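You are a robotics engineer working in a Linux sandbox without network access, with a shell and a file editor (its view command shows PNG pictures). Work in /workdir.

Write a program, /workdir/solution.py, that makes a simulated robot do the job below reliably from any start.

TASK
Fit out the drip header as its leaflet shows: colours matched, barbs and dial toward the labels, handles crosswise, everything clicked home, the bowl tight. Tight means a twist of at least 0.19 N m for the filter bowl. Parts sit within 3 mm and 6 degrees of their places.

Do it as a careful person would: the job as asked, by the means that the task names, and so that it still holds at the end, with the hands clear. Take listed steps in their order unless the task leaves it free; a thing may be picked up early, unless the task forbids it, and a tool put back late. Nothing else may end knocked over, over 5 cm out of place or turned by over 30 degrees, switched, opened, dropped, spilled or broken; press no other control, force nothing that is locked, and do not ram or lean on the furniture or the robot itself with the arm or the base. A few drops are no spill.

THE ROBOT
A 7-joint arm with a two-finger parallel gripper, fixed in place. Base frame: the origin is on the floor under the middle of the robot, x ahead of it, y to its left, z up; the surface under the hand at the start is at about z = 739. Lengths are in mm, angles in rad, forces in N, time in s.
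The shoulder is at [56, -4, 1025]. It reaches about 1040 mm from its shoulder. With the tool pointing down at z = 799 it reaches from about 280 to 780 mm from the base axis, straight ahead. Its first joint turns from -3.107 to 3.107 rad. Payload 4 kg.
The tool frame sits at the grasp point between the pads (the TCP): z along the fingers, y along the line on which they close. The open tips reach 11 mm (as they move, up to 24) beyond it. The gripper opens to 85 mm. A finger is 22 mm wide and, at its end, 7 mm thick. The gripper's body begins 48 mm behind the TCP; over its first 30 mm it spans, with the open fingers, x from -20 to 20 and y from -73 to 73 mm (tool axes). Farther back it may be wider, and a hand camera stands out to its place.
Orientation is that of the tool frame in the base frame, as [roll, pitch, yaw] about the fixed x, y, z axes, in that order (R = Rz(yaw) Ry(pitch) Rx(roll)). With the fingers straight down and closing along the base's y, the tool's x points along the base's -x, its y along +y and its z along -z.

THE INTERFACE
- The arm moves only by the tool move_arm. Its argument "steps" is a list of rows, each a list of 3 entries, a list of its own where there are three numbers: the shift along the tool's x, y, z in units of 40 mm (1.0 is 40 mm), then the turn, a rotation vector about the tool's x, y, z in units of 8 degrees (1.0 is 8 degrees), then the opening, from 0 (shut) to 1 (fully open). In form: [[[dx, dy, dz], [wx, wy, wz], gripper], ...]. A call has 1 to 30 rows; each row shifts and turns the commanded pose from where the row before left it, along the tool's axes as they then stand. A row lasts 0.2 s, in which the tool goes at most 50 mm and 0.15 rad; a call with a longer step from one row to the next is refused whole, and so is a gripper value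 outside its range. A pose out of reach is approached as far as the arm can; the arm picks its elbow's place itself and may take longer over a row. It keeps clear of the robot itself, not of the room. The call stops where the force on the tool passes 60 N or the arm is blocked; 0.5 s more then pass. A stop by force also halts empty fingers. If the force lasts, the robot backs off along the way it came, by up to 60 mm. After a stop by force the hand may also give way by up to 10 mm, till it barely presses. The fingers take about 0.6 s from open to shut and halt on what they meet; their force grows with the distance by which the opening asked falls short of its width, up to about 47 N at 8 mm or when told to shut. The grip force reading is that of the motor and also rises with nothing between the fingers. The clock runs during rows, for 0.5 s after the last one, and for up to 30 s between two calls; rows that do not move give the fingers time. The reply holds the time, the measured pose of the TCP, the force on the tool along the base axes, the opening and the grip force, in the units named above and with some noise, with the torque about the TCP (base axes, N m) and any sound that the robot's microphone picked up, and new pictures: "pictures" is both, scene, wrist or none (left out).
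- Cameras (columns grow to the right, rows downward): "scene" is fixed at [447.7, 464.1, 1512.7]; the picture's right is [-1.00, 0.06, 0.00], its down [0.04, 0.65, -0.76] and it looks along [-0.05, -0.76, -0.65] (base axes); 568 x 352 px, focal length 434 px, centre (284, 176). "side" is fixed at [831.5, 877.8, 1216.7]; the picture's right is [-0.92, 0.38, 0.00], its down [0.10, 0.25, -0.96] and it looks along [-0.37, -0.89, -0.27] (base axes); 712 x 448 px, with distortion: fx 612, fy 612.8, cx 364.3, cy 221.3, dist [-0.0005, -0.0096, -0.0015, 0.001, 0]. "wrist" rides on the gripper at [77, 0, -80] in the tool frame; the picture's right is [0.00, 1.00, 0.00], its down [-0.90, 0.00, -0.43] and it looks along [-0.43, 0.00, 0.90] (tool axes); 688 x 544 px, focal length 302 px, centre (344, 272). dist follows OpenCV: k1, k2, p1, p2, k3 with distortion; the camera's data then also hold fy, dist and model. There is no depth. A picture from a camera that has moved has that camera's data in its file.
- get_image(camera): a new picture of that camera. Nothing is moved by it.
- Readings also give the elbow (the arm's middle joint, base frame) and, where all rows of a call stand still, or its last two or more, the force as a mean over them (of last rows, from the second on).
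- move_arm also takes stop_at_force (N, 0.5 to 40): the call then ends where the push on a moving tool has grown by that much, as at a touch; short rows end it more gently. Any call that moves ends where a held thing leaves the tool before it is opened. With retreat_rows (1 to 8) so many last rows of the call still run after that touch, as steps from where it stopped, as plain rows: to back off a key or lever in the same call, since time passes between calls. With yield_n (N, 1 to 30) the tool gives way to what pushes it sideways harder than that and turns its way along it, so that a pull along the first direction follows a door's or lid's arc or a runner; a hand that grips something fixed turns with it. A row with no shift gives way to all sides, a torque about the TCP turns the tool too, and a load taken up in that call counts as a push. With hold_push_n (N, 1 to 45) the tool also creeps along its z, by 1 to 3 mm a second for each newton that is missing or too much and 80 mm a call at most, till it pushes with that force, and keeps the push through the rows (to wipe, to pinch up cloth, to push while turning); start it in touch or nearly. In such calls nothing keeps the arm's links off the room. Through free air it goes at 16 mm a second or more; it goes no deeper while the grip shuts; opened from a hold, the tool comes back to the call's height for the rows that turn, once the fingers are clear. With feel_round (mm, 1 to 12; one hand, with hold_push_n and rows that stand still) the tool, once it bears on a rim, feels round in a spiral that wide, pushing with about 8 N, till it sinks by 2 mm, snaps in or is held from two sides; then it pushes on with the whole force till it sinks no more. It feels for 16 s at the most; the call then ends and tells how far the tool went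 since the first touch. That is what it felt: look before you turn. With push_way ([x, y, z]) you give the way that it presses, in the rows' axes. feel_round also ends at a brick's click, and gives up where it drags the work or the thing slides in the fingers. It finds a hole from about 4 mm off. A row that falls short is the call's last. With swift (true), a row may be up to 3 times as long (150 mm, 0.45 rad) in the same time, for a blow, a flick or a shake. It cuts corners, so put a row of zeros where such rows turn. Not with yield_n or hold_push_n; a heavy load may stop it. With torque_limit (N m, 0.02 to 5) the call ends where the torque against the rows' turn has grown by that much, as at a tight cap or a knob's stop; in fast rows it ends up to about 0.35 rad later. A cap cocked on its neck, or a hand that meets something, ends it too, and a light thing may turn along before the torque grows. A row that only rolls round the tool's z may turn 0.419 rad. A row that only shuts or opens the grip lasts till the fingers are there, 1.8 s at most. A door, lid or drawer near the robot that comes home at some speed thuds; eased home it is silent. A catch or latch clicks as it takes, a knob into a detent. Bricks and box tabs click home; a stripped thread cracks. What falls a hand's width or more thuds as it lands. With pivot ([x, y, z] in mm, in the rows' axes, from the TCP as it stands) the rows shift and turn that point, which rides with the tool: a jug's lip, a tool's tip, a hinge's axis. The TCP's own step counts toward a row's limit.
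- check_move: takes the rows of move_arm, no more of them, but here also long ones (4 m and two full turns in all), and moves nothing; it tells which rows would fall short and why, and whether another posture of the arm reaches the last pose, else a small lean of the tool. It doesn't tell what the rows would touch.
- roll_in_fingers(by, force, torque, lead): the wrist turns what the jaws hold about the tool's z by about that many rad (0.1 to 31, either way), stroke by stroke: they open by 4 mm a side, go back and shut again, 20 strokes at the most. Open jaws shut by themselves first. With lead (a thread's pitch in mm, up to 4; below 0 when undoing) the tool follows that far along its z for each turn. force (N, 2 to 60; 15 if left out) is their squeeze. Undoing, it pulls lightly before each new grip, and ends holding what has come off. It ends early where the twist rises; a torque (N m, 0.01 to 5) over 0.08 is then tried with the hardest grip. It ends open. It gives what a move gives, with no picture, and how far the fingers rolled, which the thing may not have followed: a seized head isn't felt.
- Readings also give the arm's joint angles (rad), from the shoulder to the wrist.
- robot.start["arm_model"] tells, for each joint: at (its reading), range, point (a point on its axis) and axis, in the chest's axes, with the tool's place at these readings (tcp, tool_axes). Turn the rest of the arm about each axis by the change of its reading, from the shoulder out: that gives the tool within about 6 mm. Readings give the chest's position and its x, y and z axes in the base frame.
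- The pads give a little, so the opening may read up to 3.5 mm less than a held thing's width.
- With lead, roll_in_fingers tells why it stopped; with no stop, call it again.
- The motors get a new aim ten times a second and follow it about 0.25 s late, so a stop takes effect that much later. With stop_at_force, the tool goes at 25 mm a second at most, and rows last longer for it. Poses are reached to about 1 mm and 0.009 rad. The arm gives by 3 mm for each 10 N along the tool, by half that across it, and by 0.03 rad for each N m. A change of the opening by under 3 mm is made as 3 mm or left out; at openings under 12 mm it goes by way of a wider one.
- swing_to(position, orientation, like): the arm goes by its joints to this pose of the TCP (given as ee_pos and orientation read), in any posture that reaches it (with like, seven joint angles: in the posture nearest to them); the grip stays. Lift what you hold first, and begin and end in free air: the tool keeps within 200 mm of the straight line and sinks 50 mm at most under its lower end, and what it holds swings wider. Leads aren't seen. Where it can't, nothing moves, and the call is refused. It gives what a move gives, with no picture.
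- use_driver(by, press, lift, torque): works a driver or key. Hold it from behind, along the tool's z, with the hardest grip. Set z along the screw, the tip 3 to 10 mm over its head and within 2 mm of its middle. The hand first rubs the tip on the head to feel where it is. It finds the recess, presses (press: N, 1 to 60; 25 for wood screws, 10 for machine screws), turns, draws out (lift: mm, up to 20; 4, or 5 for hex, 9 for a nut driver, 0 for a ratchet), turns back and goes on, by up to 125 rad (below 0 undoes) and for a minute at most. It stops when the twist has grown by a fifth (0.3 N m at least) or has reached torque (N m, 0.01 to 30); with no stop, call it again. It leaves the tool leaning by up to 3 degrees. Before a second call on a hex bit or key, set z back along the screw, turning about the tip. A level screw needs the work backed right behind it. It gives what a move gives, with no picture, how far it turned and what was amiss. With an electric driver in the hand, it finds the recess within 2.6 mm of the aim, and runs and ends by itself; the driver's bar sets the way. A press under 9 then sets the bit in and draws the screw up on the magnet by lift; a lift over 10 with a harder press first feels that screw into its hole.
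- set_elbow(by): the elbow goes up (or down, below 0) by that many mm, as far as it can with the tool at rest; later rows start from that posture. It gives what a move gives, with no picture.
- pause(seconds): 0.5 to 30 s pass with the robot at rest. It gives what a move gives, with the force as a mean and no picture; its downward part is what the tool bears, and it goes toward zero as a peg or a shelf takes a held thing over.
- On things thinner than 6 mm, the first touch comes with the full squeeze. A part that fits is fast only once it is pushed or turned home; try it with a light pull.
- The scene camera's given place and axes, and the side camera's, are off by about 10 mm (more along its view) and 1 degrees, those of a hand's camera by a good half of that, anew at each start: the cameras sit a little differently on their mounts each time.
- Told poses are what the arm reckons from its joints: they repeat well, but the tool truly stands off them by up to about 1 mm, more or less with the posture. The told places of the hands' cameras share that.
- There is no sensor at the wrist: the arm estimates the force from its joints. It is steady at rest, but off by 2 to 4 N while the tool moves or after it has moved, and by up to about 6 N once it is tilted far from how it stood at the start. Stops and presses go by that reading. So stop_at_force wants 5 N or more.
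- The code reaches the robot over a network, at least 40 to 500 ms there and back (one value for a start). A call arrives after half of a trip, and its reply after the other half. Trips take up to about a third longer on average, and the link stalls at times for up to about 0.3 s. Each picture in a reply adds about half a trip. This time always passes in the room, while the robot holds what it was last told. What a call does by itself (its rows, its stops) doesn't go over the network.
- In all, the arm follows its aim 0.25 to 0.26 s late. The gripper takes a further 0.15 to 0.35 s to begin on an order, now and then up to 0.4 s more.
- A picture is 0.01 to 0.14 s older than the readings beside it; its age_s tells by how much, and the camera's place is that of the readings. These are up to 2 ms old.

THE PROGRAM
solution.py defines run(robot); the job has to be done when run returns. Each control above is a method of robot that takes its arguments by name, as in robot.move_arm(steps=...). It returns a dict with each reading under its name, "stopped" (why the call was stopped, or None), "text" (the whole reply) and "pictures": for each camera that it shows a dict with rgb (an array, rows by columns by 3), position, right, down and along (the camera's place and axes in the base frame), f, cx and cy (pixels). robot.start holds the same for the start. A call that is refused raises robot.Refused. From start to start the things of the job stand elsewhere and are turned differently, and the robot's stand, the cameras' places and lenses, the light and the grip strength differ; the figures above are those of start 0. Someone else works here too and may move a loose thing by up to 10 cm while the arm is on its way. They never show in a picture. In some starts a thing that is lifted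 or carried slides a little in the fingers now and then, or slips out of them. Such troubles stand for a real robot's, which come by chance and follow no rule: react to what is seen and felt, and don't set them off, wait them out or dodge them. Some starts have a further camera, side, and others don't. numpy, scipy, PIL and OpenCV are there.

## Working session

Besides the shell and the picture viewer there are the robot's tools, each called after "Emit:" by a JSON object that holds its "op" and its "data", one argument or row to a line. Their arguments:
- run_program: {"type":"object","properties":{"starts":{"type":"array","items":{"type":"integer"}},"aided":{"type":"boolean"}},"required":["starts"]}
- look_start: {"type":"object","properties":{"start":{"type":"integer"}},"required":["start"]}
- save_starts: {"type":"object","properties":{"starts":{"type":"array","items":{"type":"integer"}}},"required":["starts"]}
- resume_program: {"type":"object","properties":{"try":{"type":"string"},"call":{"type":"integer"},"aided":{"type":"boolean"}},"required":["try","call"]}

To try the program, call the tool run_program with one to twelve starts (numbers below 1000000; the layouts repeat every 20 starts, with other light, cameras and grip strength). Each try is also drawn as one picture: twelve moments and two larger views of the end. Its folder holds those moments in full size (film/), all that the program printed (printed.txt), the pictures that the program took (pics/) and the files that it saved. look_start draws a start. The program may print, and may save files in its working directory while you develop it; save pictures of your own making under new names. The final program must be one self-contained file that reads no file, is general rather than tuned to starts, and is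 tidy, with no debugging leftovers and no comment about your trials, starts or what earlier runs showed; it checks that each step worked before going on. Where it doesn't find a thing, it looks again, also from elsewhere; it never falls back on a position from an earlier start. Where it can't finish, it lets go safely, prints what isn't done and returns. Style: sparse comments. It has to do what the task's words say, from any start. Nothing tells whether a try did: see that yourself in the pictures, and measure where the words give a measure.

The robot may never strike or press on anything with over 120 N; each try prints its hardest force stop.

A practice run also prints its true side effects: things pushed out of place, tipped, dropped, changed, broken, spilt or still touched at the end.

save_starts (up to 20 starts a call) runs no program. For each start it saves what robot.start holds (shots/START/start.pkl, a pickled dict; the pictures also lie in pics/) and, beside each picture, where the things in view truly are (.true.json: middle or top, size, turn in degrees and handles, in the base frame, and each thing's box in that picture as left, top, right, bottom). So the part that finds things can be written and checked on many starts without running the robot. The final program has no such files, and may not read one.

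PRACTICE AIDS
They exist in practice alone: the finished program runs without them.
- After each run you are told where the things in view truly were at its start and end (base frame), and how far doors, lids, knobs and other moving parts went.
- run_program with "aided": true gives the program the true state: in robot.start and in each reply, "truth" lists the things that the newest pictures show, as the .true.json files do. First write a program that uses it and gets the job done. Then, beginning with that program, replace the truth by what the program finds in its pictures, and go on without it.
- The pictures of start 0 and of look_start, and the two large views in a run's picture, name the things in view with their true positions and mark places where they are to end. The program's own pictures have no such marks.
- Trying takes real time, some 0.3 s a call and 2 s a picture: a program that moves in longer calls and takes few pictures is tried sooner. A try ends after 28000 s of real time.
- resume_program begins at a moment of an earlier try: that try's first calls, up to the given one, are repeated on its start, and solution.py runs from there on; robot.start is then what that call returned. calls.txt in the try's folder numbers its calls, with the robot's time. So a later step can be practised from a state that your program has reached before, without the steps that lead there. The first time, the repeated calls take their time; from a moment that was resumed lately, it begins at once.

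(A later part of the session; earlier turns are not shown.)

```bash
cd /workdir && cat src/00_base.py src/10_arm.py src/15_solid.py
```

```text
"""Fits out the drip header: cartridges, taps, handles, gauge, spine, disc pack and bowl, in the leaflet's order.

Lengths are in mm and angles in rad. A pose is a 4x4 matrix in the base frame unless it says otherwise.
"""
import itertools

import cv2
import numpy as np
from scipy.spatial import ConvexHull
from scipy.spatial.transform import Rotation

EX, EY, EZ = np.eye(3)
DEG = np.pi / 180
TABLE = 739.0


class Trouble(Exception):
    """A step did not work."""


def unit(v):
    v = np.asarray(v, float)
    return v / np.maximum(np.linalg.norm(v, axis=-1, keepdims=True), 1e-9)


def rot(vector):
    return cv2.Rodrigues(np.asarray(vector, float))[0]


def rotvec(R):
    return Rotation.from_matrix(R).as_rotvec()


def pose(R=None, t=(0, 0, 0)):
    T = np.eye(4)
    T[:3, 3] = t
    if R is not None:
        T[:3, :3] = R
    return T


def inv(T):
    return pose(T[:3, :3].T, -T[:3, :3].T @ T[:3, 3])


def apply(T, points):
    return np.asarray(points, float) @ T[:3, :3].T + T[:3, 3]


def shifted(T, by):
    return pose(T[:3, :3], T[:3, 3] + by)


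def turn(angle, axis=EZ):
    return pose(rot(angle * np.asarray(axis, float)))


def nudge(six):
    return pose(rot(six[3:]), six[:3])


def wrap(angle, period=2 * np.pi):
    return (angle + period / 2) % period - period / 2


def heading(v):
    return float(np.arctan2(v[1], v[0]))


def level(angle):
    return np.array([np.cos(angle), np.sin(angle), 0.0])


def angle_between(a, b):
    return float(np.arccos(np.clip(unit(a) @ unit(b), -1, 1)))


def frame(z, y, t=(0, 0, 0)):
    """The pose with this z axis whose y axis lies nearest to the one given."""
    z = unit(z)
    x = unit(np.cross(y, z))
    return pose(np.column_stack([x, np.cross(z, x), z]), t)


class Kinematics:
    """The arm's joints: exact forward kinematics, and the postures that reach a tool pose."""
    UPPER, FORE, HAND = 420.8, 314.3, 309.5

    def __init__(self, start):
        model = start['arm_model']
        chest = pose(np.array(start['chest axes']).T, start['chest position'])
        self.rest = np.array(model['at'])
        self.range = np.array(model['range'])
        self.points = apply(chest, model['point'])
        self.axes = unit(np.array(model['axis']) @ chest[:3, :3].T)
        self.tool = chest @ pose(np.array(model['tool_axes']).T, model['tcp'])
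        self.shoulder = np.array([*self.points[0, :2], self.points[1, 2]])

    def forward(self, q):
        """The tool's pose and a point on each joint."""
        T, points = np.eye(4), []
        for point, axis, change in zip(self.points, self.axes, q - self.rest):
            points.append(apply(T, point))
            R = rot(axis * change)
            T = T @ pose(R, point - R @ point)
        return T @ self.tool, np.array(points)

    def postures(self, T, swivels):
        """Joint angles for each swivel of the elbow from the upright, with the room left to the nearest limit."""
        line = T[:3, 3] - self.HAND * T[:3, 2] - self.shoulder
        reach = np.linalg.norm(line)
        if not 240 < reach < self.UPPER + self.FORE - 3:
            return np.zeros((len(swivels), 7)), np.full(len(swivels), -1.0)
        along = line / reach
        up = unit(EZ - along * along[2])
        a = (self.UPPER ** 2 - self.FORE ** 2 + reach ** 2) / (2 * reach)
        out = np.outer(np.cos(swivels), up) + np.outer(np.sin(swivels), np.cross(along, up))
        upper = (a * along + np.sqrt(self.UPPER ** 2 - a ** 2) * out) / self.UPPER
        fore = (line - self.UPPER * upper) / self.FORE
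        q1, q2 = np.arctan2(upper[:, 1], upper[:, 0]), np.arccos(upper[:, 2].clip(-1, 1))
        R = self._zy(q1, q2)
        local = np.einsum('nji,nj->ni', R, fore)
        q3, q4 = -np.arctan2(local[:, 1], local[:, 0]), np.arccos(local[:, 2].clip(-1, 1))
        M = (R @ self._zy(-q3, q4)).transpose(0, 2, 1) @ (T[:3, :3] * [-1, -1, 1])
        q = np.column_stack([q1, q2, q3, q4, -np.arctan2(M[:, 1, 2], M[:, 0, 2]),
                             np.arccos(M[:, 2, 2].clip(-1, 1)), -np.arctan2(M[:, 2, 1], -M[:, 2, 0])])
        return q, np.minimum(q - self.range[:, 0], self.range[:, 1] - q).min(1)

    @staticmethod
    def _zy(a, b):
        ca, sa, cb, sb = np.cos(a), np.sin(a), np.cos(b), np.sin(b)
        return np.array([[ca * cb, -sa, ca * sb], [sa * cb, ca, sa * sb], [-sb, 0 * a, cb]]).transpose(2, 0, 1)


class Solid:
    """A convex piece of one colour, kept as its corners and its face planes."""

    def __init__(self, corners, colour, planes=None):
        self.corners, self.colour = np.asarray(corners, float), colour
        self.planes = np.unique(ConvexHull(self.corners).equations.round(5), axis=0) if planes is None else planes
        self.middle = (self.corners.max(0) + self.corners.min(0)) / 2
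        self.radius = np.linalg.norm(self.corners - self.middle, axis=1).max()

    def at(self, T):
        return Solid(apply(T, self.corners), self.colour, self.planes @ inv(T))

    def distance(self, points):
        """Never more than the true distance; below zero inside."""
        return (points @ self.planes[:, :3].T + self.planes[:, 3]).max(-1)

    def crossing(self, origin, points):
        """Where rays from the origin enter, in units of the way to each point; infinite for a miss."""
        slope = (points - origin) @ self.planes[:, :3].T
        height = self.planes[:, :3] @ origin + self.planes[:, 3]
        t = -height / np.where(np.abs(slope) < 1e-9, 1e-9, slope)
        enter, leave = np.where(slope < 0, t, 0).max(1), np.where(slope >= 0, t, np.inf).min(1)
        return np.where(enter < leave, enter, np.inf)


def box(x, y, z, colour):
    return Solid(list(itertools.product(x, y, z)), colour)


def lathe(profile, colour, sides=24, phase=0.0):
    """The solid swept by (radius, height) pairs round the z axis."""
    angles = phase + np.arange(sides) * 2 * np.pi / sides
    return Solid([(r * np.cos(a), r * np.sin(a), z) for r, z in profile for a in angles], colour)


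def rod(radius, low, high, colour, sides=24, phase=0.0):
    return lathe([(radius, low), (radius, high)], colour, sides, phase)


def placed(solids, T):
    return [solid.at(T) for solid in solids]
```

```bash
cd /workdir && cat src/20_view.py src/25_fit.py src/30_header.py
```

```text
MOUNT = pose(np.array([[0, -0.9021, -0.4314], [1, 0, 0], [0, -0.4314, 0.9021]]), (77.0, 0.0, -79.7))
COLOURS = ('red', 'green', 'yellow', 'blue')
# Weights on white-balanced RGB that are high on a material and low on what lies round it.
CONTRAST = {'red': (1, -0.5, -0.5), 'green': (-1, 1.5, -0.5), 'yellow': (0.3, 0.7, -1), 'blue': (-0.5, -0.5, 1),
            'orange': (1.2, -0.4, -0.8), 'wood': (2, -0.5, -1.5), 'black': (-0.45, -0.33, -0.2),
            'white': (0.2, 0.33, 0.45), 'grey': (-2.6, -0.3, 2.6)}


class View:
    """One picture of the hand camera, white-balanced on the table top."""

    def __init__(self, picture, gap, eye):
        told = pose(np.column_stack([picture['right'], picture['down'], picture['along']]), picture['position'])
        self.tool = told @ inv(MOUNT)
        self.gap, self.f, self.centre = gap, picture['f'], np.array([picture['cx'], picture['cy']]) - 0.5
        self.raw = picture['rgb']
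        self.size = np.array(self.raw.shape[1::-1])
        self.set_eye(eye)
        self.balance(self.table_colour())

    def set_eye(self, eye):
        self.eye = eye
        self.camera = self.tool @ eye
        self.origin = self.camera[:3, 3]

    def table_colour(self):
        pixels = self.raw[10:330:6, 40:-40:6].reshape(-1, 3) + 0.5
        light = pixels.mean(1)
        tint = pixels / light[:, None]
        plain = (np.abs(tint - np.median(tint, 0)).max(1) < 0.06) & (light > 0.7 * np.median(light))
        plain |= plain.sum() < 20
        return np.median(tint[plain], 0) * np.median(light[plain])

    def balance(self, white):
        self.white = white
        self.image = cv2.GaussianBlur(self.raw.astype(np.float32) / white.astype(np.float32), (0, 0), 0.6)
        self.maps, self.masks = {}, {}

    def project(self, points, camera=None):
        camera = self.camera if camera is None else camera
        local = (np.asarray(points, float) - camera[:3, 3]) @ camera[:3, :3]
        return local[..., :2] / np.maximum(local[..., 2:], 5.0) * self.f + self.centre

    def on_level(self, pixels, z):
        flat = (np.asarray(pixels, float) - self.centre) / self.f
        rays = flat @ self.camera[:3, :2].T + self.camera[:3, 2]
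        return self.origin + rays * ((z - self.origin[2]) / np.minimum(rays[..., 2:], -0.02))

    def inside(self, pixels, border=3):
        return ((pixels >= border) & (pixels < self.size - 1 - border)).all(-1)

    def read(self, image, pixels):
        at = np.clip(np.rint(pixels), 0, self.size - 1).astype(int)
        return image[at[..., 1], at[..., 0]]

    def contrast(self, colour):
        if colour not in self.maps:
            self.maps[colour] = self.image @ np.array(CONTRAST[colour], np.float32)
        return self.maps[colour]

    def mask(self, colour):
        if not self.masks:
            smooth = cv2.GaussianBlur(self.image, (0, 0), 0.6)
            hue, sat, value = cv2.split(cv2.cvtColor(smooth, cv2.COLOR_RGB2HSV))
            vivid = sat * value > 0.09
            cold = (hue > 185) & (hue < 260)
            self.masks = {
                'red': ((hue > 340) | (hue < 10)) & (sat > 0.42) & vivid,
                'green': (hue > 105) & (hue < 175) & (sat > 0.25) & (sat * value > 0.06),
                'yellow': (hue > 37) & (hue < 62) & (sat > 0.46) & vivid,
                'blue': cold & (sat > 0.47) & vivid,
                'orange': (hue >= 10) & (hue < 32) & (sat > 0.62) & vivid,
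                'wood': (hue >= 10) & (hue <= 37) & (sat > 0.25) & (sat <= 0.62),
                'grey': cold & (sat > 0.08) & (sat <= 0.47) & (value < 1.15),
                'black': (sat <= 0.47) & ((cold & (sat > 0.06) & (value < 0.8)) | (value < 0.3)),
                'white': (sat < 0.3) & cold & (sat > 0.05) & (value > 0.95)}
        return self.masks[colour]

    def blobs(self, mask, least):
        """The pixels of each connected patch of at least this many."""
        count, labels, stats, _ = cv2.connectedComponentsWithStats(mask.astype(np.uint8), connectivity=8)
        found = []
        for k in np.flatnonzero(stats[1:count, 4] >= least) + 1:
            x, y, w, h = stats[k, :4]
            found.append(np.argwhere(labels[y:y + h, x:x + w] == k)[:, ::-1] + [x, y])
        return found

    def edges(self, pixels, normals, colour, reach):
        """Where the colour ends along each outward normal, and how sharply."""
        steps = np.arange(-reach - 2, reach + 2.1, 0.5)
        along = normals[:, ::-1] * [1, -1]
        spots = (pixels[:, None] + normals[:, None] * steps[:, None]).astype(np.float32)
        profile = sum(cv2.remap(self.contrast(colour), spots + (k * along[:, None]).astype(np.float32), None,
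                                cv2.INTER_LINEAR, borderMode=cv2.BORDER_REPLICATE) for k in (-1.2, 0, 1.2)) / 3
        drop = (profile[:, :-6] + profile[:, 1:-5] + profile[:, 2:-4]
                - profile[:, 4:-2] - profile[:, 5:-1] - profile[:, 6:]) / 3
        steps = steps[3:-3]
        peak = np.zeros_like(drop, bool)
        peak[:, 1:-1] = (drop[:, 1:-1] >= drop[:, :-2]) & (drop[:, 1:-1] > drop[:, 2:])
        best = np.argmax(np.where(peak, drop * np.exp(-0.7 * (steps / reach) ** 2), -1), 1).clip(1, len(steps) - 2)
        rows = np.arange(len(best))
        before, top, after = (drop[rows, best + k] for k in (-1, 0, 1))
        fine = 0.25 * (after - before) / np.maximum(2 * top - before - after, 1e-6)
        return pixels + normals * (steps[best] + fine.clip(-0.5, 0.5))[:, None], np.where(peak[rows, best], top, 0)


def solve(residuals, x, spread, scale, rounds=3):
    """Robust Gauss-Newton. The unknowns have a prior of this spread about zero; returns them and their covariance."""
    x, spread = np.array(x, float), np.asarray(spread, float)
    probe = np.minimum(spread, 1.0) * 1e-3
    for _ in range(rounds):
        r, trust = residuals(x)
        J = np.column_stack([(residuals(x + step)[0] - r) / h for step, h in zip(np.diag(probe), probe)])
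        change = np.zeros_like(x)
        for _ in range(4):
            weight = trust / (1 + ((r + J @ change) / scale) ** 2) ** 2
            H = J.T @ (J * weight[:, None]) + np.diag(spread ** -2)
            change = -np.linalg.solve(H, J.T @ (weight * r) + x / spread ** 2)
        x += change
    return x, np.linalg.inv(H)


def outline(view, solids, others=(), spacing=3.0):
    """Points on the visible outline of some solids, with their outward normals in the picture and their colours."""
    points, normals, owners = [], [], []
    for k, solid in enumerate(solids):
        flat = view.project(solid.corners)
        ring = cv2.convexHull(flat.astype(np.float32), returnPoints=False)[:, 0]
        sides = flat[np.roll(ring, -1)] - flat[ring]
        lengths = np.maximum(np.linalg.norm(sides, axis=1), 1e-6)
        ends = np.cumsum(lengths)
        count = int(np.clip(ends[-1] / spacing, 10, 70))
        way = (np.arange(count) + 0.5) * ends[-1] / count
        side = np.searchsorted(ends, way)
        a, b = solid.corners[ring[side]], solid.corners[np.roll(ring, -1)[side]]
        share = 1 - (ends[side] - way) / lengths[side]
        share = share / np.linalg.norm(b - view.origin, axis=1) / (
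            share / np.linalg.norm(b - view.origin, axis=1) + (1 - share) / np.linalg.norm(a - view.origin, axis=1))
        points.append(a + (b - a) * share[:, None])
        normals.append(sides[side, ::-1] * [1, -1] / lengths[side, None])
        owners.append(np.full(count, k))
    points, normals, owners = np.vstack(points), np.vstack(normals), np.concatenate(owners)
    colours = np.array([solid.colour for solid in solids])[owners]
    depth = (points - view.origin) @ view.camera[:3, 2]
    beyond = points + normals @ view.camera[:3, :2].T * (2.5 * depth / view.f)[:, None]
    seen = view.inside(view.project(points), 5) & (depth > 30)
    own = np.ones(len(points), bool)
    for k, solid in enumerate(solids):
        hit = np.where(owners == k, np.inf, solid.crossing(view.origin, beyond))
        plain = (colours == solid.colour) | np.isin(colours, ('black', 'grey'))
        own &= ~((hit < 1 - 1 / depth) | (np.isfinite(hit) & plain))
        own &= (owners == k) | (solid.crossing(view.origin, points) > 1 - 1 / depth)
    rays = unit(points - view.origin)
    for solid in others:
        to_solid = solid.middle - view.origin
        if (np.linalg.norm(np.cross(rays, to_solid), axis=1) < solid.radius + 5).any():
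            hit = np.minimum(solid.crossing(view.origin, beyond), solid.crossing(view.origin, points))
            alike = (colours == solid.colour) | (np.isin(colours, ('black', 'grey')) & (solid.colour in ('black', 'grey')))
            seen &= ~((hit < 1) | (np.isfinite(hit) & alike))
    keep = own & seen
    return points[keep], normals[keep], colours[keep], keep.sum() / max(own.sum(), 1)


def find_outline(view, points, normals, colours, reach):
    pixels = view.project(points)
    found, strength = pixels.copy(), np.zeros(len(pixels))
    for colour in set(colours):
        mine = colours == colour
        found[mine], strength[mine] = view.edges(pixels[mine], normals[mine], colour, reach)
    return found, np.clip(strength / 0.12 - 0.3, 0, 1)


def refine(sights, solids, T, spread, reaches=(8, 5, 3, 2), axes=None):
    """Moves solids onto their outline in each (view, frame, other solids). T is their pose in those frames.

    The spread is the prior of a shift and a turn about their middle, along the frame's axes or the ones given.
    """
    pivot = pose(axes, apply(T, np.mean([solid.middle for solid in solids], 0)))
    base, x, covariance = inv(pivot) @ T, np.zeros(6), np.diag(np.square(spread))
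    for reach in reaches:
        now, data = pivot @ nudge(x), []
        for view, where, others in sights:
            points, normals, colours, _ = outline(view, placed(solids, where @ now @ base), others)
            if len(points):
                found, trust = find_outline(view, points, normals, colours, reach)
                data.append((view, where, apply(inv(where @ now), points), found, normals, trust))
        if not data:
            break

        def residuals(x):
            moved = pivot @ nudge(x)
            gaps = [((view.project(apply(where @ moved, local)) - found) * normals).sum(1)
                    for view, where, local, found, normals, _ in data]
            return np.concatenate(gaps), np.concatenate([d[5] for d in data]) * min(1.0, 3 / reach)

        x, covariance = solve(residuals, x, spread, max(0.5 * reach, 1.0), 1)
    return pivot @ nudge(x) @ base, np.sqrt(np.diag(covariance))


def agreement(view, solids, others=()):
    """How well the picture shows these solids (0 to 1), and the share of their outline that is in sight."""
    points, normals, colours, share = outline(view, solids, others, 2.0)
    if len(points) < 6:
        return 0.0, 0.0
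    pixels = view.project(points)
    found, trust = find_outline(view, points, normals, colours, 3)
    slack = np.clip(0.8 * view.f / np.linalg.norm(points - view.origin, axis=1), 1.3, 2.2)
    sharp = trust * np.exp(-0.5 * (np.linalg.norm(found - pixels, axis=1) / slack) ** 2)
    filled = np.zeros(len(points))
    for colour in set(colours):
        mine = colours == colour
        filled[mine] = np.max([view.read(view.mask(colour), pixels[mine] - k * normals[mine]) for k in (2, 3.5)], 0)
    return float(np.mean(sharp * (0.25 + 0.75 * filled))), share


# The header's frame lies on the table under the filter head: x along the pipe to the outlets, y away from the labels.
BOARD_TOP = 15.0
OUTLET_X = (128.0, 193.0, 258.0, 323.0)
LABELS = [(x, -60.0, 28.5, 13.0) for x in OUTLET_X] + [(-7.5, -58.5, 29.0, 10.0)]


def label_points(label, inset, count=5):
    x, y, half_x, half_y = label
    grid = np.array(list(itertools.product(np.linspace(-1, 1, count), (-1, 0, 1))))
    return np.column_stack([grid * [half_x - inset, half_y - inset] + [x, y], np.full(len(grid), BOARD_TOP)])


def spot_header(view):
    """A rough pose of the header and the colours of its labels, or None."""
    patches = []
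    for colour in COLOURS:
        closed = cv2.morphologyEx(view.mask(colour).astype(np.uint8), cv2.MORPH_CLOSE, np.ones((3, 3)))
        for pixels in view.blobs(closed, 60):
            flat = view.on_level(pixels, TABLE + BOARD_TOP)
            if 35 < max(cv2.minAreaRect(flat[:, :2].astype(np.float32))[1]) < 75:
                patches.append(flat.mean(0))
    inner = np.array([label_points(label, 3) for label in LABELS])
    wood = label_points((150, -35, 180, 6), 0, 15)
    best = (0.0, None, None)
    for a, b in itertools.permutations(patches, 2):
        span = np.linalg.norm(b - a)
        for i, j in itertools.combinations(range(4), 2):
            if abs(span / (OUTLET_X[j] - OUTLET_X[i]) - 1) > 0.12:
                continue
            T = turn(heading(b - a))
            T[:3, 3] = (a + b) / 2 - apply(T, [(OUTLET_X[i] + OUTLET_X[j]) / 2, LABELS[0][1], BOARD_TOP])
            pixels = view.project(apply(T, inner))
            shares = np.array([view.read(view.mask(c), pixels[:4]).mean(1) for c in COLOURS])
            order = [COLOURS[k] for k in shares.argmax(0)]
            score = shares.max(0).sum() + view.read(view.mask('wood'), view.project(apply(T, wood))).mean()
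            score += view.read(view.mask('white'), pixels[4]).mean()
            if len(set(order)) == 4 and shares.max(0).min() > 0.2 and score > best[0]:
                best = (score, T, order)
    return best[1:] if best[0] > 2.8 else None
```

```bash
cd /workdir && cat dev/h_data.py dev/hdr1.py dev/L.py dev/build.py dev/mont.py dev/dims.py
```

```text
import time, pickle
np.set_printoptions(precision=2, suppress=True, linewidth=190)
def run(robot):
    K=Kinematics(robot.start); log=open('log.txt','w'); S={'o':robot.start}; pics=[]
    def P(*a): print(*a,file=log,flush=True)
    def cur(): o=S['o']; return pose(Rotation.from_euler('xyz',o['orientation']).as_matrix(),o['ee_pos'])
    def swing(T,q=None):
        if q is None:
            sw=np.linspace(-1.2,1.2,25); qs,m=K.postures(T,sw); i=np.argmax(np.minimum(m,0.4)-0.1*np.abs(sw)); q=qs[i]
            if m[i]<0: P('unreach'); return False
        t0=S['o']['time']; q0=np.array(S['o']['joint angles'])
        try: o=robot.swing_to(position=T[:3,3].tolist(),orientation=Rotation.from_matrix(T[:3,:3]).as_euler('xyz').tolist(),like=q.tolist())
        except robot.Refused as e: P('refused',e); return False
        S['o']=o; E=inv(T)@cur()
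        P('swing dt',round(o['time']-t0,1),'dq',round(np.abs(q-q0).max(),2),'err',E[:3,3],rotvec(E[:3,:3])/DEG,'q',q,np.abs(np.array(o['joint angles'])-q).max().round(2),o['stopped'],o['wrist_force'],round(time.time()%1e4)); return True
    def shot(tag,cam='wrist'):
        p=robot.get_image(camera=cam)['pictures'][cam]; pics.append((tag,S['o']['finger_gap'],p,cur())); return p
    def aim(c,tgt,up): 
        z=unit(np.array(tgt)-c); return frame(z,-np.array(up,float),c)@inv(MOUNT)
    def rows(r,**k):
        o=robot.move_arm(steps=r,pictures='none',**k); S['o']=o; return o
    H=None
    for az in (-15,20,-45):
        c=K.shoulder*[1,1,0]+400*level(az*DEG)+[0,0,1230]
        T=aim(c,c+[0,0,-100],level(az*DEG))
        if not swing(T):
            q=np.array(S['o']['joint angles'])
            for f in (0.33,0.66):
                qq=q+(K.postures(T,np.array([0.]))[0][0]-q)*f; swing(K.forward(qq)[0],qq)
            swing(T)
        h=spot_header(View(shot('find'),85,MOUNT))
        if h: H=h[0]; break
    P('header',H[:3,3],heading(H[:3,0])/DEG)
    for u in (-220,50,320,590):
        c=apply(H,[u,-110,430]); swing(aim(c,c+[0,0,-100],H[:3,1])); shot('survey')
    for c,t,up in (((250,-90,260),(230,-20,15),(1,0,0)),((160,20,250),(160,-70,15),(0,1,0)),((60,-90,260),(90,-20,15),(-1,0,0)),((160,-190,250),(160,-60,15),(0,1,0))):
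        swing(aim(apply(H,c),apply(H,t),H[:3,:3]@up)); shot('calib')
    c=apply(H,[160,-250,250]); swing(aim(c,c+[0,0,-100],H[:3,1])); shot('finger')
    for g in (0.6,0.25,0.0):
        o=rows([[[0,0,0],[0,0,0],g]]); P('grip',g,o['finger_gap'],o['grasp_force'],o['time']); shot('finger')
    for d in ([0,0,0],[0,0,0],[.5,0,0],[.5,0,0],[.5,0,0],[0,.3,0],[0,0,0],[-1.5,-.3,0],[0,0,30],[0,0,0],[0,0,-30],[0,0,0]):
        A=cur(); o=rows([[[x/40 for x in d],[0,0,0],1.0]]); E=inv(A)@cur(); P('step',d,E[:3,3],rotvec(E[:3,:3])/DEG,o['time'],o['wrist_force'])
    if abs(robot.start['ee_pos'][0]-357.2)<1:
        cam=robot.start['pictures']['scene']; c=cam['position']+cam['along']*430+cam['down']*60
        for g in (1.0,0.4,0.0):
            rows([[[0,0,0],[0,0,0],g]])
            for k in (0,1):
                z=unit(cam['down']); y=cam['along'] if k==0 else cam['right']
                for sg in (1,-1):
                    if swing(frame(z,sg*np.array(y),c+z*30)): shot('hand','scene'); break
    pickle.dump((H,pics),open('data.pkl','wb'))
exec(open('/workdir/dev/L.py').read())
from scipy.optimize import least_squares
COL=list(COLOURS)+['white']
def rect(l):
    x,y,a,b=l; P=[];N=[]
    for t in np.linspace(-.85,.85,8):
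        for s in (-1,1): P.append((x+t*a,y+s*b)); N.append((0,s))
    for t in np.linspace(-.7,.7,5):
        for s in (-1,1): P.append((x+s*a,y+t*b)); N.append((s,0))
    return np.c_[P,np.full(len(P),15.)],np.c_[N,np.zeros(len(P))]
def circ(x,y,z,r):
    a=np.linspace(0,2*np.pi,24,endpoint=False); N=np.c_[np.cos(a),np.sin(a),0*a]; return N*r+[x,y,z],N
# geometry: x0, pitch, y, a, b, wx, wy, wa, wb, spig x0, z, r, gauge x, z, r, rin, filter z, r
g0=np.array([128,65,-60,28.5,13,-7.5,-58.5,29,10, 128,80,7.5, 66,78,11,5.5,78,8.])
def feats(g):
    F=[(*rect((g[0]+i*g[1],g[2],g[3],g[4])),COL[i],1) for i in range(4)]+[(*rect(g[5:9]),'white',1)]
    F+=[(*circ(g[9]+i*g[1],0,g[10],g[11]),'black',1) for i in range(4)]
    F+=[(*circ(g[12],0,g[13],g[14]),'yellow',1),(*circ(g[12],0,g[13],g[15]),'yellow',-1),(*circ(0,0,g[16],g[17]),'black',1)]
    return F
S=[0,5,6,10,13,14]; D=[]
for s in S:
    H,pics=pickle.load(open(f'runs/004_start{s}/data.pkl','rb'))
    vs=[View(p,gap,MOUNT) for tag,gap,p,T in pics if tag=='calib' or (tag=='finger' and gap>80)]
    vs=[v for i,v in enumerate(vs) if i==0 or np.abs(v.tool-vs[i-1].tool).max()>5]
    if s==0: vs+=[View(pic(f'runs/002_start0/pics/{n:03d}_wrist.png'),85,MOUNT) for n in (29,32,34,37,39,41)]
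    D.append((H,vs))
def finger_free(uv): return (uv[:,1]<320)|((np.abs(uv[:,0]-344)<85)&(uv[:,1]<470))
nv=sum(len(v) for _,v in D)
def unpack(x):
    g=g0+x[:18]; o=18; out=[]
    for H,vs in D:
        e=x[o:o+6];h=x[o+6:o+10];o+=10; Hh=H@nudge([h[0],h[1],h[2],0,0,h[3]]); cams=[]
        for v in vs: cams.append(v.tool@nudge(x[o:o+6])@MOUNT@nudge(e)); o+=6
        out.append((Hh,cams,e))
    return g,out
spread=[5.]*18
for H,vs in D: spread+=[6,6,6,.015,.015,.015,20,20,3,.05]+[.3,.3,.3,.001,.001,.001]*len(vs)
spread=np.array(spread); x=np.zeros(len(spread))
for it,reach in enumerate((14,10,6,4,3,2.5,2)):
    g,out=unpack(x); M=[]
    for k,(H,vs) in enumerate(D):
        for j,v in enumerate(vs):
            cam=out[k][1][j]; uvs=[];ns=[];ws=[]
            for i,(P,N,c,sg) in enumerate(feats(g)):
                uv=v.project(apply(out[k][0],P),cam); n=unit(v.project(apply(out[k][0],P+N*sg),cam)-uv)
                if i<5:
                    tg=unit(v.project(apply(out[k][0],P+np.cross(EZ,N)),cam)-uv); m=tg[:,::-1]*[1,-1]; n=m*np.sign((m*n).sum(1))[:,None]
                e,st=v.edges(uv,n,c,reach if i<5 else min(reach,4))
                w=v.inside(uv)*finger_free(uv)*(st>(0.1 if c!='black' else 0.04))*(1. if i<5 or it>2 else 0)
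                if i==9:
                    d=(cam[:3,3]-out[k][0][:3,3])@out[k][0][:3,:3]-P; w=w*((unit(d)*N).sum(1)<0.0)
                uvs.append(e);ns.append(n);ws.append(w)
            M.append((k,j,np.vstack(uvs),np.vstack(ns),np.concatenate(ws)))
    def res(x):
        g,out=unpack(x); P=np.vstack([f[0] for f in feats(g)]); r=[]
        for k,j,e,n,w in M: r.append(((D[k][1][j].project(apply(out[k][0],P),out[k][1][j])-e)*n).sum(1))
        return np.concatenate(r),np.concatenate([m[4] for m in M])*2
    x,C=solve(res,x,spread,max(reach/3,0.6),1)
    r,w=res(x); print(it,np.median(np.abs(r[w>0])).round(3),(w>0).sum())
g,out=unpack(x); print(g); print(np.sqrt(np.diag(C))[:18])
o=18
for s,(H,vs),(Hh,cams,e) in zip(S,D,out):
    print(s,len(vs),'eye',e[:3],e[3:]/DEG,'sd',np.sqrt(np.diag(C))[o:o+3],'H',Hh[:3,3],(heading(Hh[:3,0])/DEG).__round__(2),'view dev',np.abs(x[o+10:o+10+6*len(vs)].reshape(-1,6)).max(0)*[1,1,1,57,57,57]); o+=10+6*len(vs)
pickle.dump({s:(o[0],o[2]) for s,o in zip(S,out)},open('dev/cal004.pkl','wb'))
import glob as _g, json, pickle, sys, time, os
exec(''.join(open(f).read() for f in sorted(_g.glob('/workdir/src/*.py'))))
np.set_printoptions(precision=2, suppress=True, linewidth=190)
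def pic(p):
    d=json.load(open(p.replace('.png','.json'))); d['rgb']=cv2.imread(p)[...,::-1].copy(); return d
import sys,glob
# build.py [harness.py] : concatenates src into solution.py
s=''.join(open(f).read() for f in sorted(glob.glob('/workdir/src/*.py')))
if len(sys.argv)>1: s+='\n\n'+open(sys.argv[1]).read()
open('/workdir/solution.py','w').write(s)
import sys,cv2,numpy as np
# mont.py out cols scale crop(x0,y0,x1,y1|-) gamma files...
out,cols,sc,crop,g=sys.argv[1],int(sys.argv[2]),float(sys.argv[3]),sys.argv[4],float(sys.argv[5])
ims=[]
for f in sys.argv[6:]:
    cr=crop
    if ':' in f: f,cr=f.split(':')
    im=cv2.imread(f)
    if cr!='-':
        x0,y0,x1,y1=map(int,cr.split(',')); im=im[y0:y1,x0:x1]
    im=(255*(im/255.)**g).astype(np.uint8)
    im=cv2.resize(im,None,fx=sc,fy=sc,interpolation=cv2.INTER_CUBIC if sc>1 else cv2.INTER_AREA)
    cv2.putText(im,f.split('/')[-1][:14],(4,14),0,0.5,(0,255,255),1)
    ims.append(im)
H=max(i.shape[0] for i in ims);W=max(i.shape[1] for i in ims)
ims=[cv2.copyMakeBorder(i,0,H-i.shape[0],0,W-i.shape[1],0) for i in ims]
while len(ims)%cols: ims.append(ims[0]*0)
cv2.imwrite(out,np.vstack([np.hstack(ims[i:i+cols]) for i in range(0,len(ims),cols)]))
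exec(open('/workdir/dev/L.py').read())
cal=pickle.load(open('dev/cal004.pkl','rb'))
SIDE=turn(np.pi/2,EX)
def tap(d): return [rod(d[0],0,d[1],'blue',12,d[8]),rod(d[2],d[1],d[3],'black'),box((-d[4],d[4]),(-d[4],d[4]),(d[3],d[9]),'yellow'),rod(d[5],14,d[6],'black',12).at(pose(t=(0,0,d[7]))@SIDE)]
def handle(d): return [Solid([(x,y,z) for x,y in ((d[0],d[1]),(d[0],-d[1]),(-d[0],d[1]),(-d[0],-d[1]),(d[4],d[2]),(d[4],-d[2]),(-d[4],d[2]),(-d[4],-d[2])) for z in (0,d[3])],'blue')]
def cart(d): return [lathe([(d[0]-d[2],0),(d[0],d[3]),(d[0],d[1]-d[4]),(d[0]-d[5],d[1])],'yellow')]
def pack(d): return [rod(d[0],0,d[1],'orange')]
def gauge(d): return [rod(d[0],-d[1],d[1],'black',32).at(pose(t=(0,0,d[2]))@SIDE),rod(d[3],d[4],27,'yellow',6,d[6]),rod(d[5],0,d[4],'yellow',12)]
def bowl(d): return [rod(d[0],0,d[1],'grey'),lathe([(d[2],d[1]),(d[3],d[4]),(d[5],d[6]),(8,d[7])],'grey')]
def spine(d): return [lathe([(d[0],14),(d[0],d[1]-d[2]),(d[3],d[1])],'white')]
def views(s,ns): return [View(pic(f'runs/003_start{s}/pics/{n:03d}_wrist.png'),85,MOUNT@nudge(EYE[s])) for n in ns]
EYE={6:cal[6][1],1:np.zeros(6)}
def fit(fn,d,vs,Ts,sp,free_eye=False,dsp=1.5):
    best=None
    for T in Ts:
        T,_=refine([(v,np.eye(4),[]) for v in vs],fn(d),T,[10,10,10,.2,.2,.2],(25,16,10,6,4)); sc=np.mean([agreement(v,placed(fn(d),T))[0] for v in vs])
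        if best is None or sc>best[0]: best=(sc,T)
    T=best[1]; d=np.array(d,float); x=np.zeros(12+len(d)); eye0=vs[0].eye
    for reach in (6,4,3,3,2,2):
        so=placed(fn(d+x[12:]),T@nudge(x[:6])); data=[]
        for v in vs:
            v.set_eye(eye0@nudge(x[6:12])); P,N,c,_=outline(v,so); f,w=find_outline(v,P,N,c,reach)
            own=np.argmin([np.abs(s.distance(P))+10*(c!=s.colour) for s in so],0); data.append((v,f,N,w,own))
        def res(x):
            so=placed(fn(d+x[12:]),T@nudge(x[:6])); r=[]
            for v,f,N,w,own in data:
                sup=np.array([(N@v.project(s.corners,v.tool@eye0@nudge(x[6:12])).T).max(1) for s in so]); r.append(sup[own,np.arange(len(own))]-(f*N).sum(1))
            return np.concatenate(r),np.concatenate([q[3] for q in data])
        x,C=solve(res,x,list(sp)+([5,5,5,.005,.005,.005] if free_eye else [.3,.3,.3,.001,.001,.001])+[dsp]*len(d),1.0,1)
    T=T@nudge(x[:6]); print(fn.__name__,'dims',d+x[12:],'pos',T[:3,3],'z',T[:3,2],'y',T[:3,1],'eye',x[6:9],'score',np.round([agreement(v,placed(fn(d+x[12:]),T))[0] for v in vs],2))
    if free_eye: EYE[1]=EYE[1]+x[6:12]
    for v in vs[:2]:
        P,N,c,_=outline(v,placed(fn(d+x[12:]),T)); uv=v.project(P); m=uv.mean(0).astype(int)
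        im=cv2.resize((255*(v.raw[...,::-1]/255.)**0.6).astype(np.uint8),None,fx=2,fy=2,interpolation=cv2.INTER_CUBIC)
        for u in uv*2+.5: cv2.circle(im,(int(u[0]+.5),int(u[1]+.5)),1,(0,0,255),-1)
        OUT.append(cv2.getRectSubPix(im,(360,360),(float(m[0]*2),float(m[1]*2))))
OUT=[]; F=[3,3,3,.1,.1,.1]; U=[3,3,.2,.002,.002,.1]
def lying(c,yaws,rolls,h): return [pose(t=c)@turn(y*DEG)@SIDE@turn(r*DEG)@pose(t=(0,0,-h)) for y in yaws for r in rolls]
td=[17,36,16,53,4,5,38,44,0.0,61]
fit(tap,td,views(6,(27,30,32,35,37)),lying((368,-458,755),range(0,360,45),(72,-72),30),F)
fit(handle,[20,4,8,17,1],views(6,(16,19,21)),[pose(t=(569,-422,739))@turn(-142*DEG)],U)
fit(cart,[7,32,1.5,2,2,1.5],views(6,(5,8,10)),[pose(t=(477,-526,739))],U)
fit(pack,[18,64],views(6,(46,48,51)),[pose(t=(289,307,739))],U)
fit(tap,td,views(1,(5,18,7,10,12,15)),lying((245,-366,755),range(0,360,45),(72,-72),30),F,True)
fit(gauge,[22.5,11,47.5,8.3,15,5,0],views(1,(24,26,29)),lying((400,424,750),range(0,360,30),(0,),35),F)
fit(bowl,[28,28,25,25,98,21,104,107],views(1,(38,41,36)),lying((611,292,766),range(0,360,45),(0,),53),F)
fit(spine,[7.5,92,4,5],views(1,(49,47,52)),[pose(t=(512,348,745))],U)
cv2.imwrite('/tmp/m.png',np.vstack([np.hstack(OUT[i:i+4]) for i in range(0,16,4)]))
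```

View /workdir/start0/pics/000_side.png

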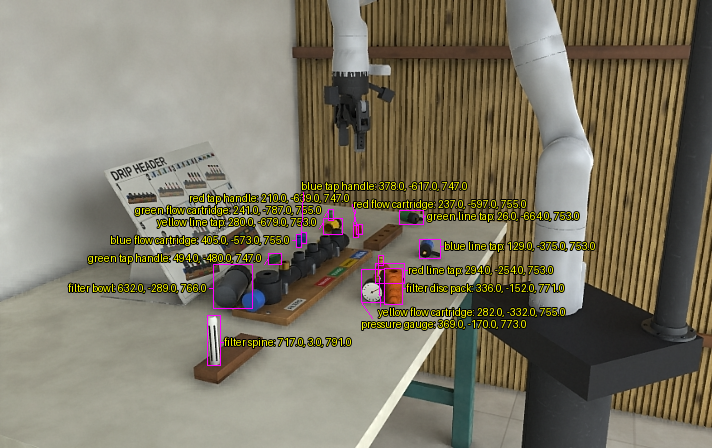

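View /workdir/start0/pics/000_scene.png

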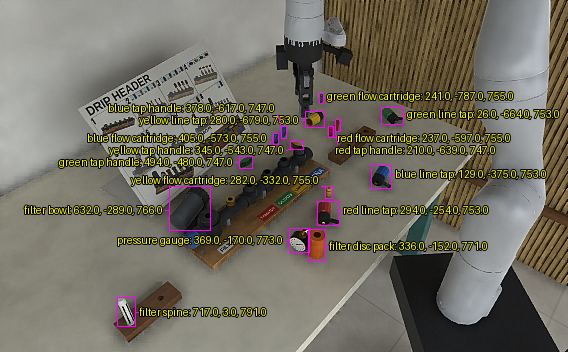

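```bash
cd /workdir && ls runs/002_start0 runs/002_start0/pics | head -80; cat shots/0/pics/*wrist*.true.json | head -c 3000; ls shots/0 shots/0/pics
```

```text
runs/002_start0:
calls.txt
film
film.png
pics
printed.txt
solution.py

runs/002_start0/pics:
000_scene.json
000_scene.png
000_side.json
000_side.png
000_wrist.json
000_wrist.png
002_wrist.json
002_wrist.png
005_wrist.json
005_wrist.png
007_wrist.json
007_wrist.png
009_wrist.json
009_wrist.png
012_wrist.json
012_wrist.png
014_wrist.json
014_wrist.png
016_wrist.json
016_wrist.png
019_wrist.json
019_wrist.png
021_wrist.json
021_wrist.png
023_wrist.json
023_wrist.png
026_wrist.json
026_wrist.png
029_wrist.json
029_wrist.png
032_wrist.json
032_wrist.png
034_wrist.json
034_wrist.png
037_wrist.json
037_wrist.png
039_wrist.json
039_wrist.png
041_wrist.json
041_wrist.png
{"time_s": 0.0, "things": [{"name": "filter disc pack", "centre": [336.0, -152.0, 771.0], "size": [36.0, 36.0, 64.0], "yaw": -140.0, "tilt": 0, "foot_top_z": [739.0, 803.0], "box": [473, 162, 535, 206]}, {"name": "red flow cartridge", "centre": [237.0, -597.0, 755.0], "size": [14.0, 14.0, 32.0], "yaw": 155.0, "tilt": 0, "foot_top_z": [739.0, 771.0], "box": [51, 64, 90, 86]}, {"name": "green flow cartridge", "centre": [241.0, -787.0, 755.0], "size": [14.0, 14.0, 32.0], "yaw": 57.0, "tilt": 0, "foot_top_z": [739.0, 771.0]}, {"name": "yellow flow cartridge", "centre": [282.0, -332.0, 755.0], "size": [14.0, 14.0, 32.0], "yaw": -163.0, "tilt": 0, "foot_top_z": [739.0, 771.0], "box": [330, 119, 344, 135]}, {"name": "blue flow cartridge", "centre": [405.0, -573.0, 755.0], "size": [14.0, 14.0, 32.0], "yaw": -20.0, "tilt": 0, "foot_top_z": [739.0, 771.0], "box": [129, 227, 155, 246]}, {"name": "filter spine", "centre": [717.0, 3.0, 791.0], "size": [15.0, 15.0, 92.0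], "yaw": -135.0, "tilt": 0, "foot_top_z": [745.0, 837.0]}, {"name": "filter bowl", "centre": [632.0, -289.0, 766.0], "size": [56.0, 56.0, 107.0], "yaw": 62.0, "tilt": 92, "foot_top_z": [736.0, 796.0], "box": [327, 352, 402, 407]}, {"name": "pressure gauge", "centre": [369.0, -170.0, 773.0], "size": [45.0, 22.0, 70.0], "yaw": -34.0, "tilt": 165, "foot_top_z": [733.0, 812.0], "box": [452, 191, 502, 233]}, {"name": "red line tap", "centre": [294.0, -254.0, 753.0], "size": [34.0, 55.0, 61.0], "yaw": 168.0, "tilt": 90, "foot_top_z": [729.0, 776.0], "box": [376, 114, 434, 169]}, {"name": "red tap handle", "centre": [210.0, -639.0, 747.0], "size": [40.0, 16.0, 17.0], "yaw": -101.0, "tilt": 0, "foot_top_z": [739.0, 756.0], "box": [0, 32, 54, 56]}, {"name": "green line tap", "centre": [26.0, -664.0, 753.0], "size": [34.0, 55.0, 61.0], "yaw": -163.0, "tilt": 90, "foot_top_z": [729.0, 776.0]}, {"name": "green tap handle", "centre": [494.0, -480.0, 747.0], "size": [40.0, 16.0, 17.0], "yaw": 39.0, "tilt": 0, "foot_top_z": [739.0, 756.0], "box": [217, 282, 245, 310]}, {"name": "yellow line tap", "centre": [280.0, -679.0, 753.0], "size": [34.0, 55.0, 61.0], "yaw": -49.0, "tilt": 90, "foot_top_z": [729.0, 776.0], "box": [0, 87, 56, 151]}, {"name": "yellow tap handle", "centre": [345.0, -543.0, 747.0], "size": [40.0, 16.0, 17.0], "yaw": 140.0, "tilt": 0, "foot_top_z": [739.0, 756.0], "box": [144, 169, 173, 202]}, {"name": "blue line tap", "centre": [129.0, -375.0, 753.0], "size": [34.0, 55.0, 61.0], "yaw": 146.0, "tilt": 90, "foot_top_z": [729.0, 776.0]}, {"name": "blue tap handle", "centre": [378.0, -617.0, 747.0], "size": [40.0, 16.0, 17.0], "yaw": -102.0, "tilt": 0, "foot_top_z": [739.0, 756.0], "box": [82, 205, 126, 221]}]}shots/0:
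pics
start.pkl

shots/0/pics:
000_scene.json
000_scene.png
000_scene.true.json
000_side.json
000_side.png
000_side.true.json
000_wrist.json
000_wrist.png
000_wrist.true.json
```

```bash
cd /workdir && python3 dev/mont.py /tmp/m.png 4 0.5 - 0.7 runs/002_start0/pics/0{02,05,07,09,12,14,16,19,21,23,26,29,32,34,37,39}_wrist.png
```

```text
(no output)
```

View /tmp/m.png

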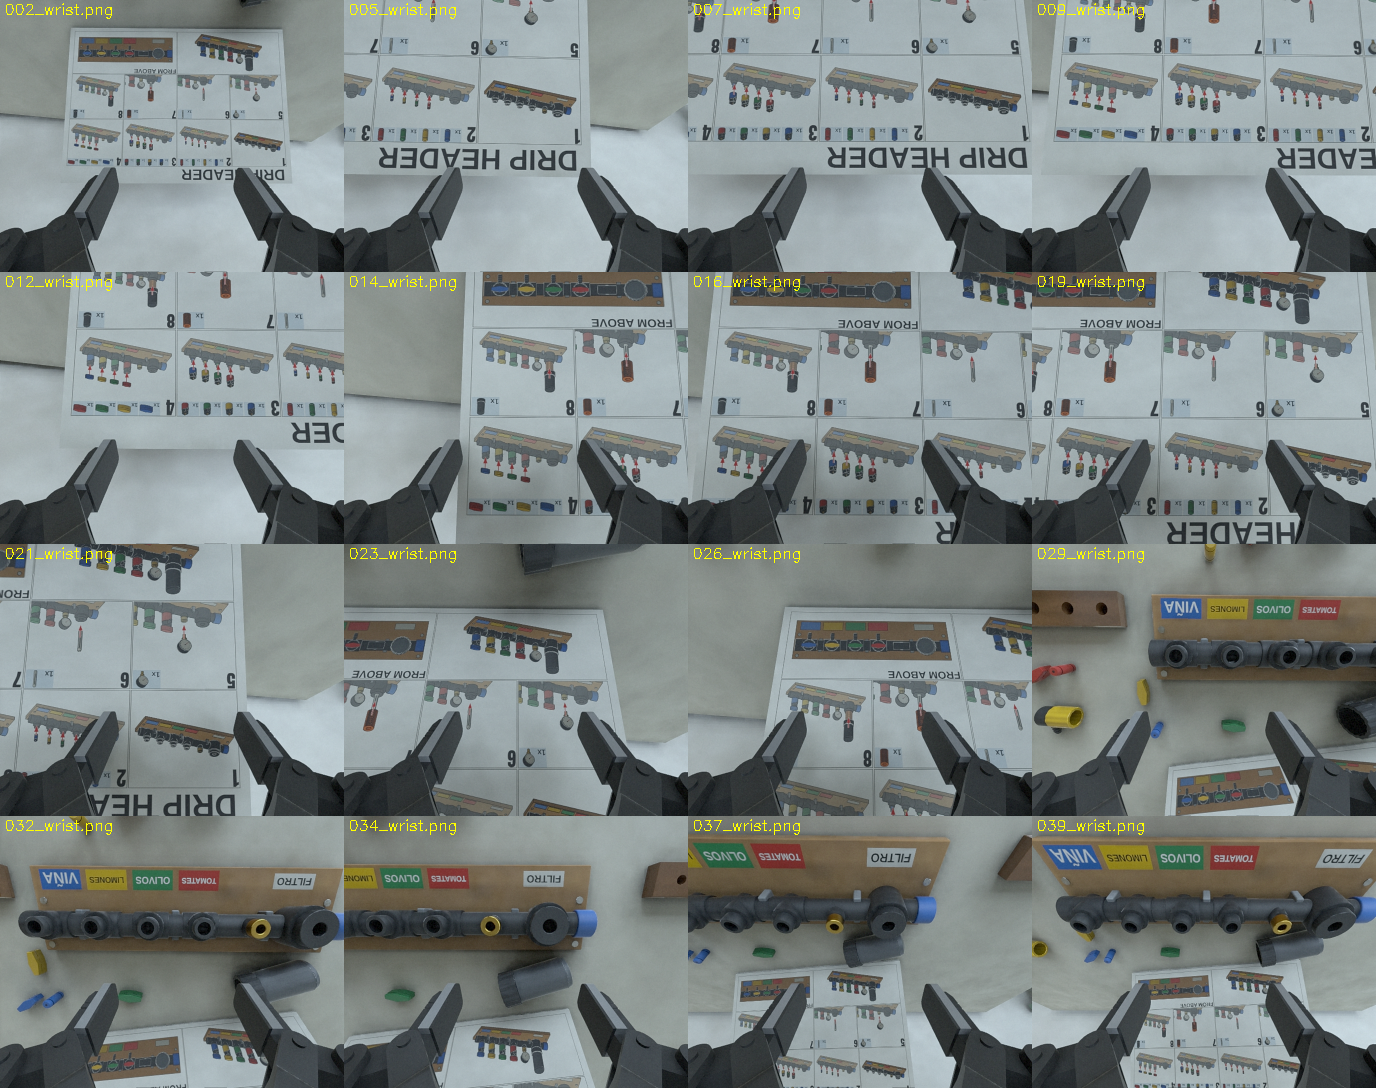

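```bash
cd /workdir && python3 - <<'E'
import cv2,numpy as np
def c(n,x0,y0,x1,y1,s,r=True):
    im=cv2.imread(f'runs/002_start0/pics/{n:03d}_wrist.png')[y0:y1,x0:x1]
    if r: im=im[::-1,::-1]
    im=(255*(im/255.)**0.6).astype(np.uint8)
    return cv2.resize(im,None,fx=s,fy=s,interpolation=cv2.INTER_CUBIC)
a=c(23,220,130,460,270,3);b=c(26,190,130,430,270,3)
d=c(7,40,120,280,260,3); e=c(39,60,130,300,270,3); f=c(39,400,130,640,270,3); g=c(7,250,120,490,260,3)
cv2.imwrite('/tmp/m.png',np.vstack([np.hstack([a,b]),np.hstack([g,d]),np.hstack([f,e])]))
E
```

```text
(no output)
```

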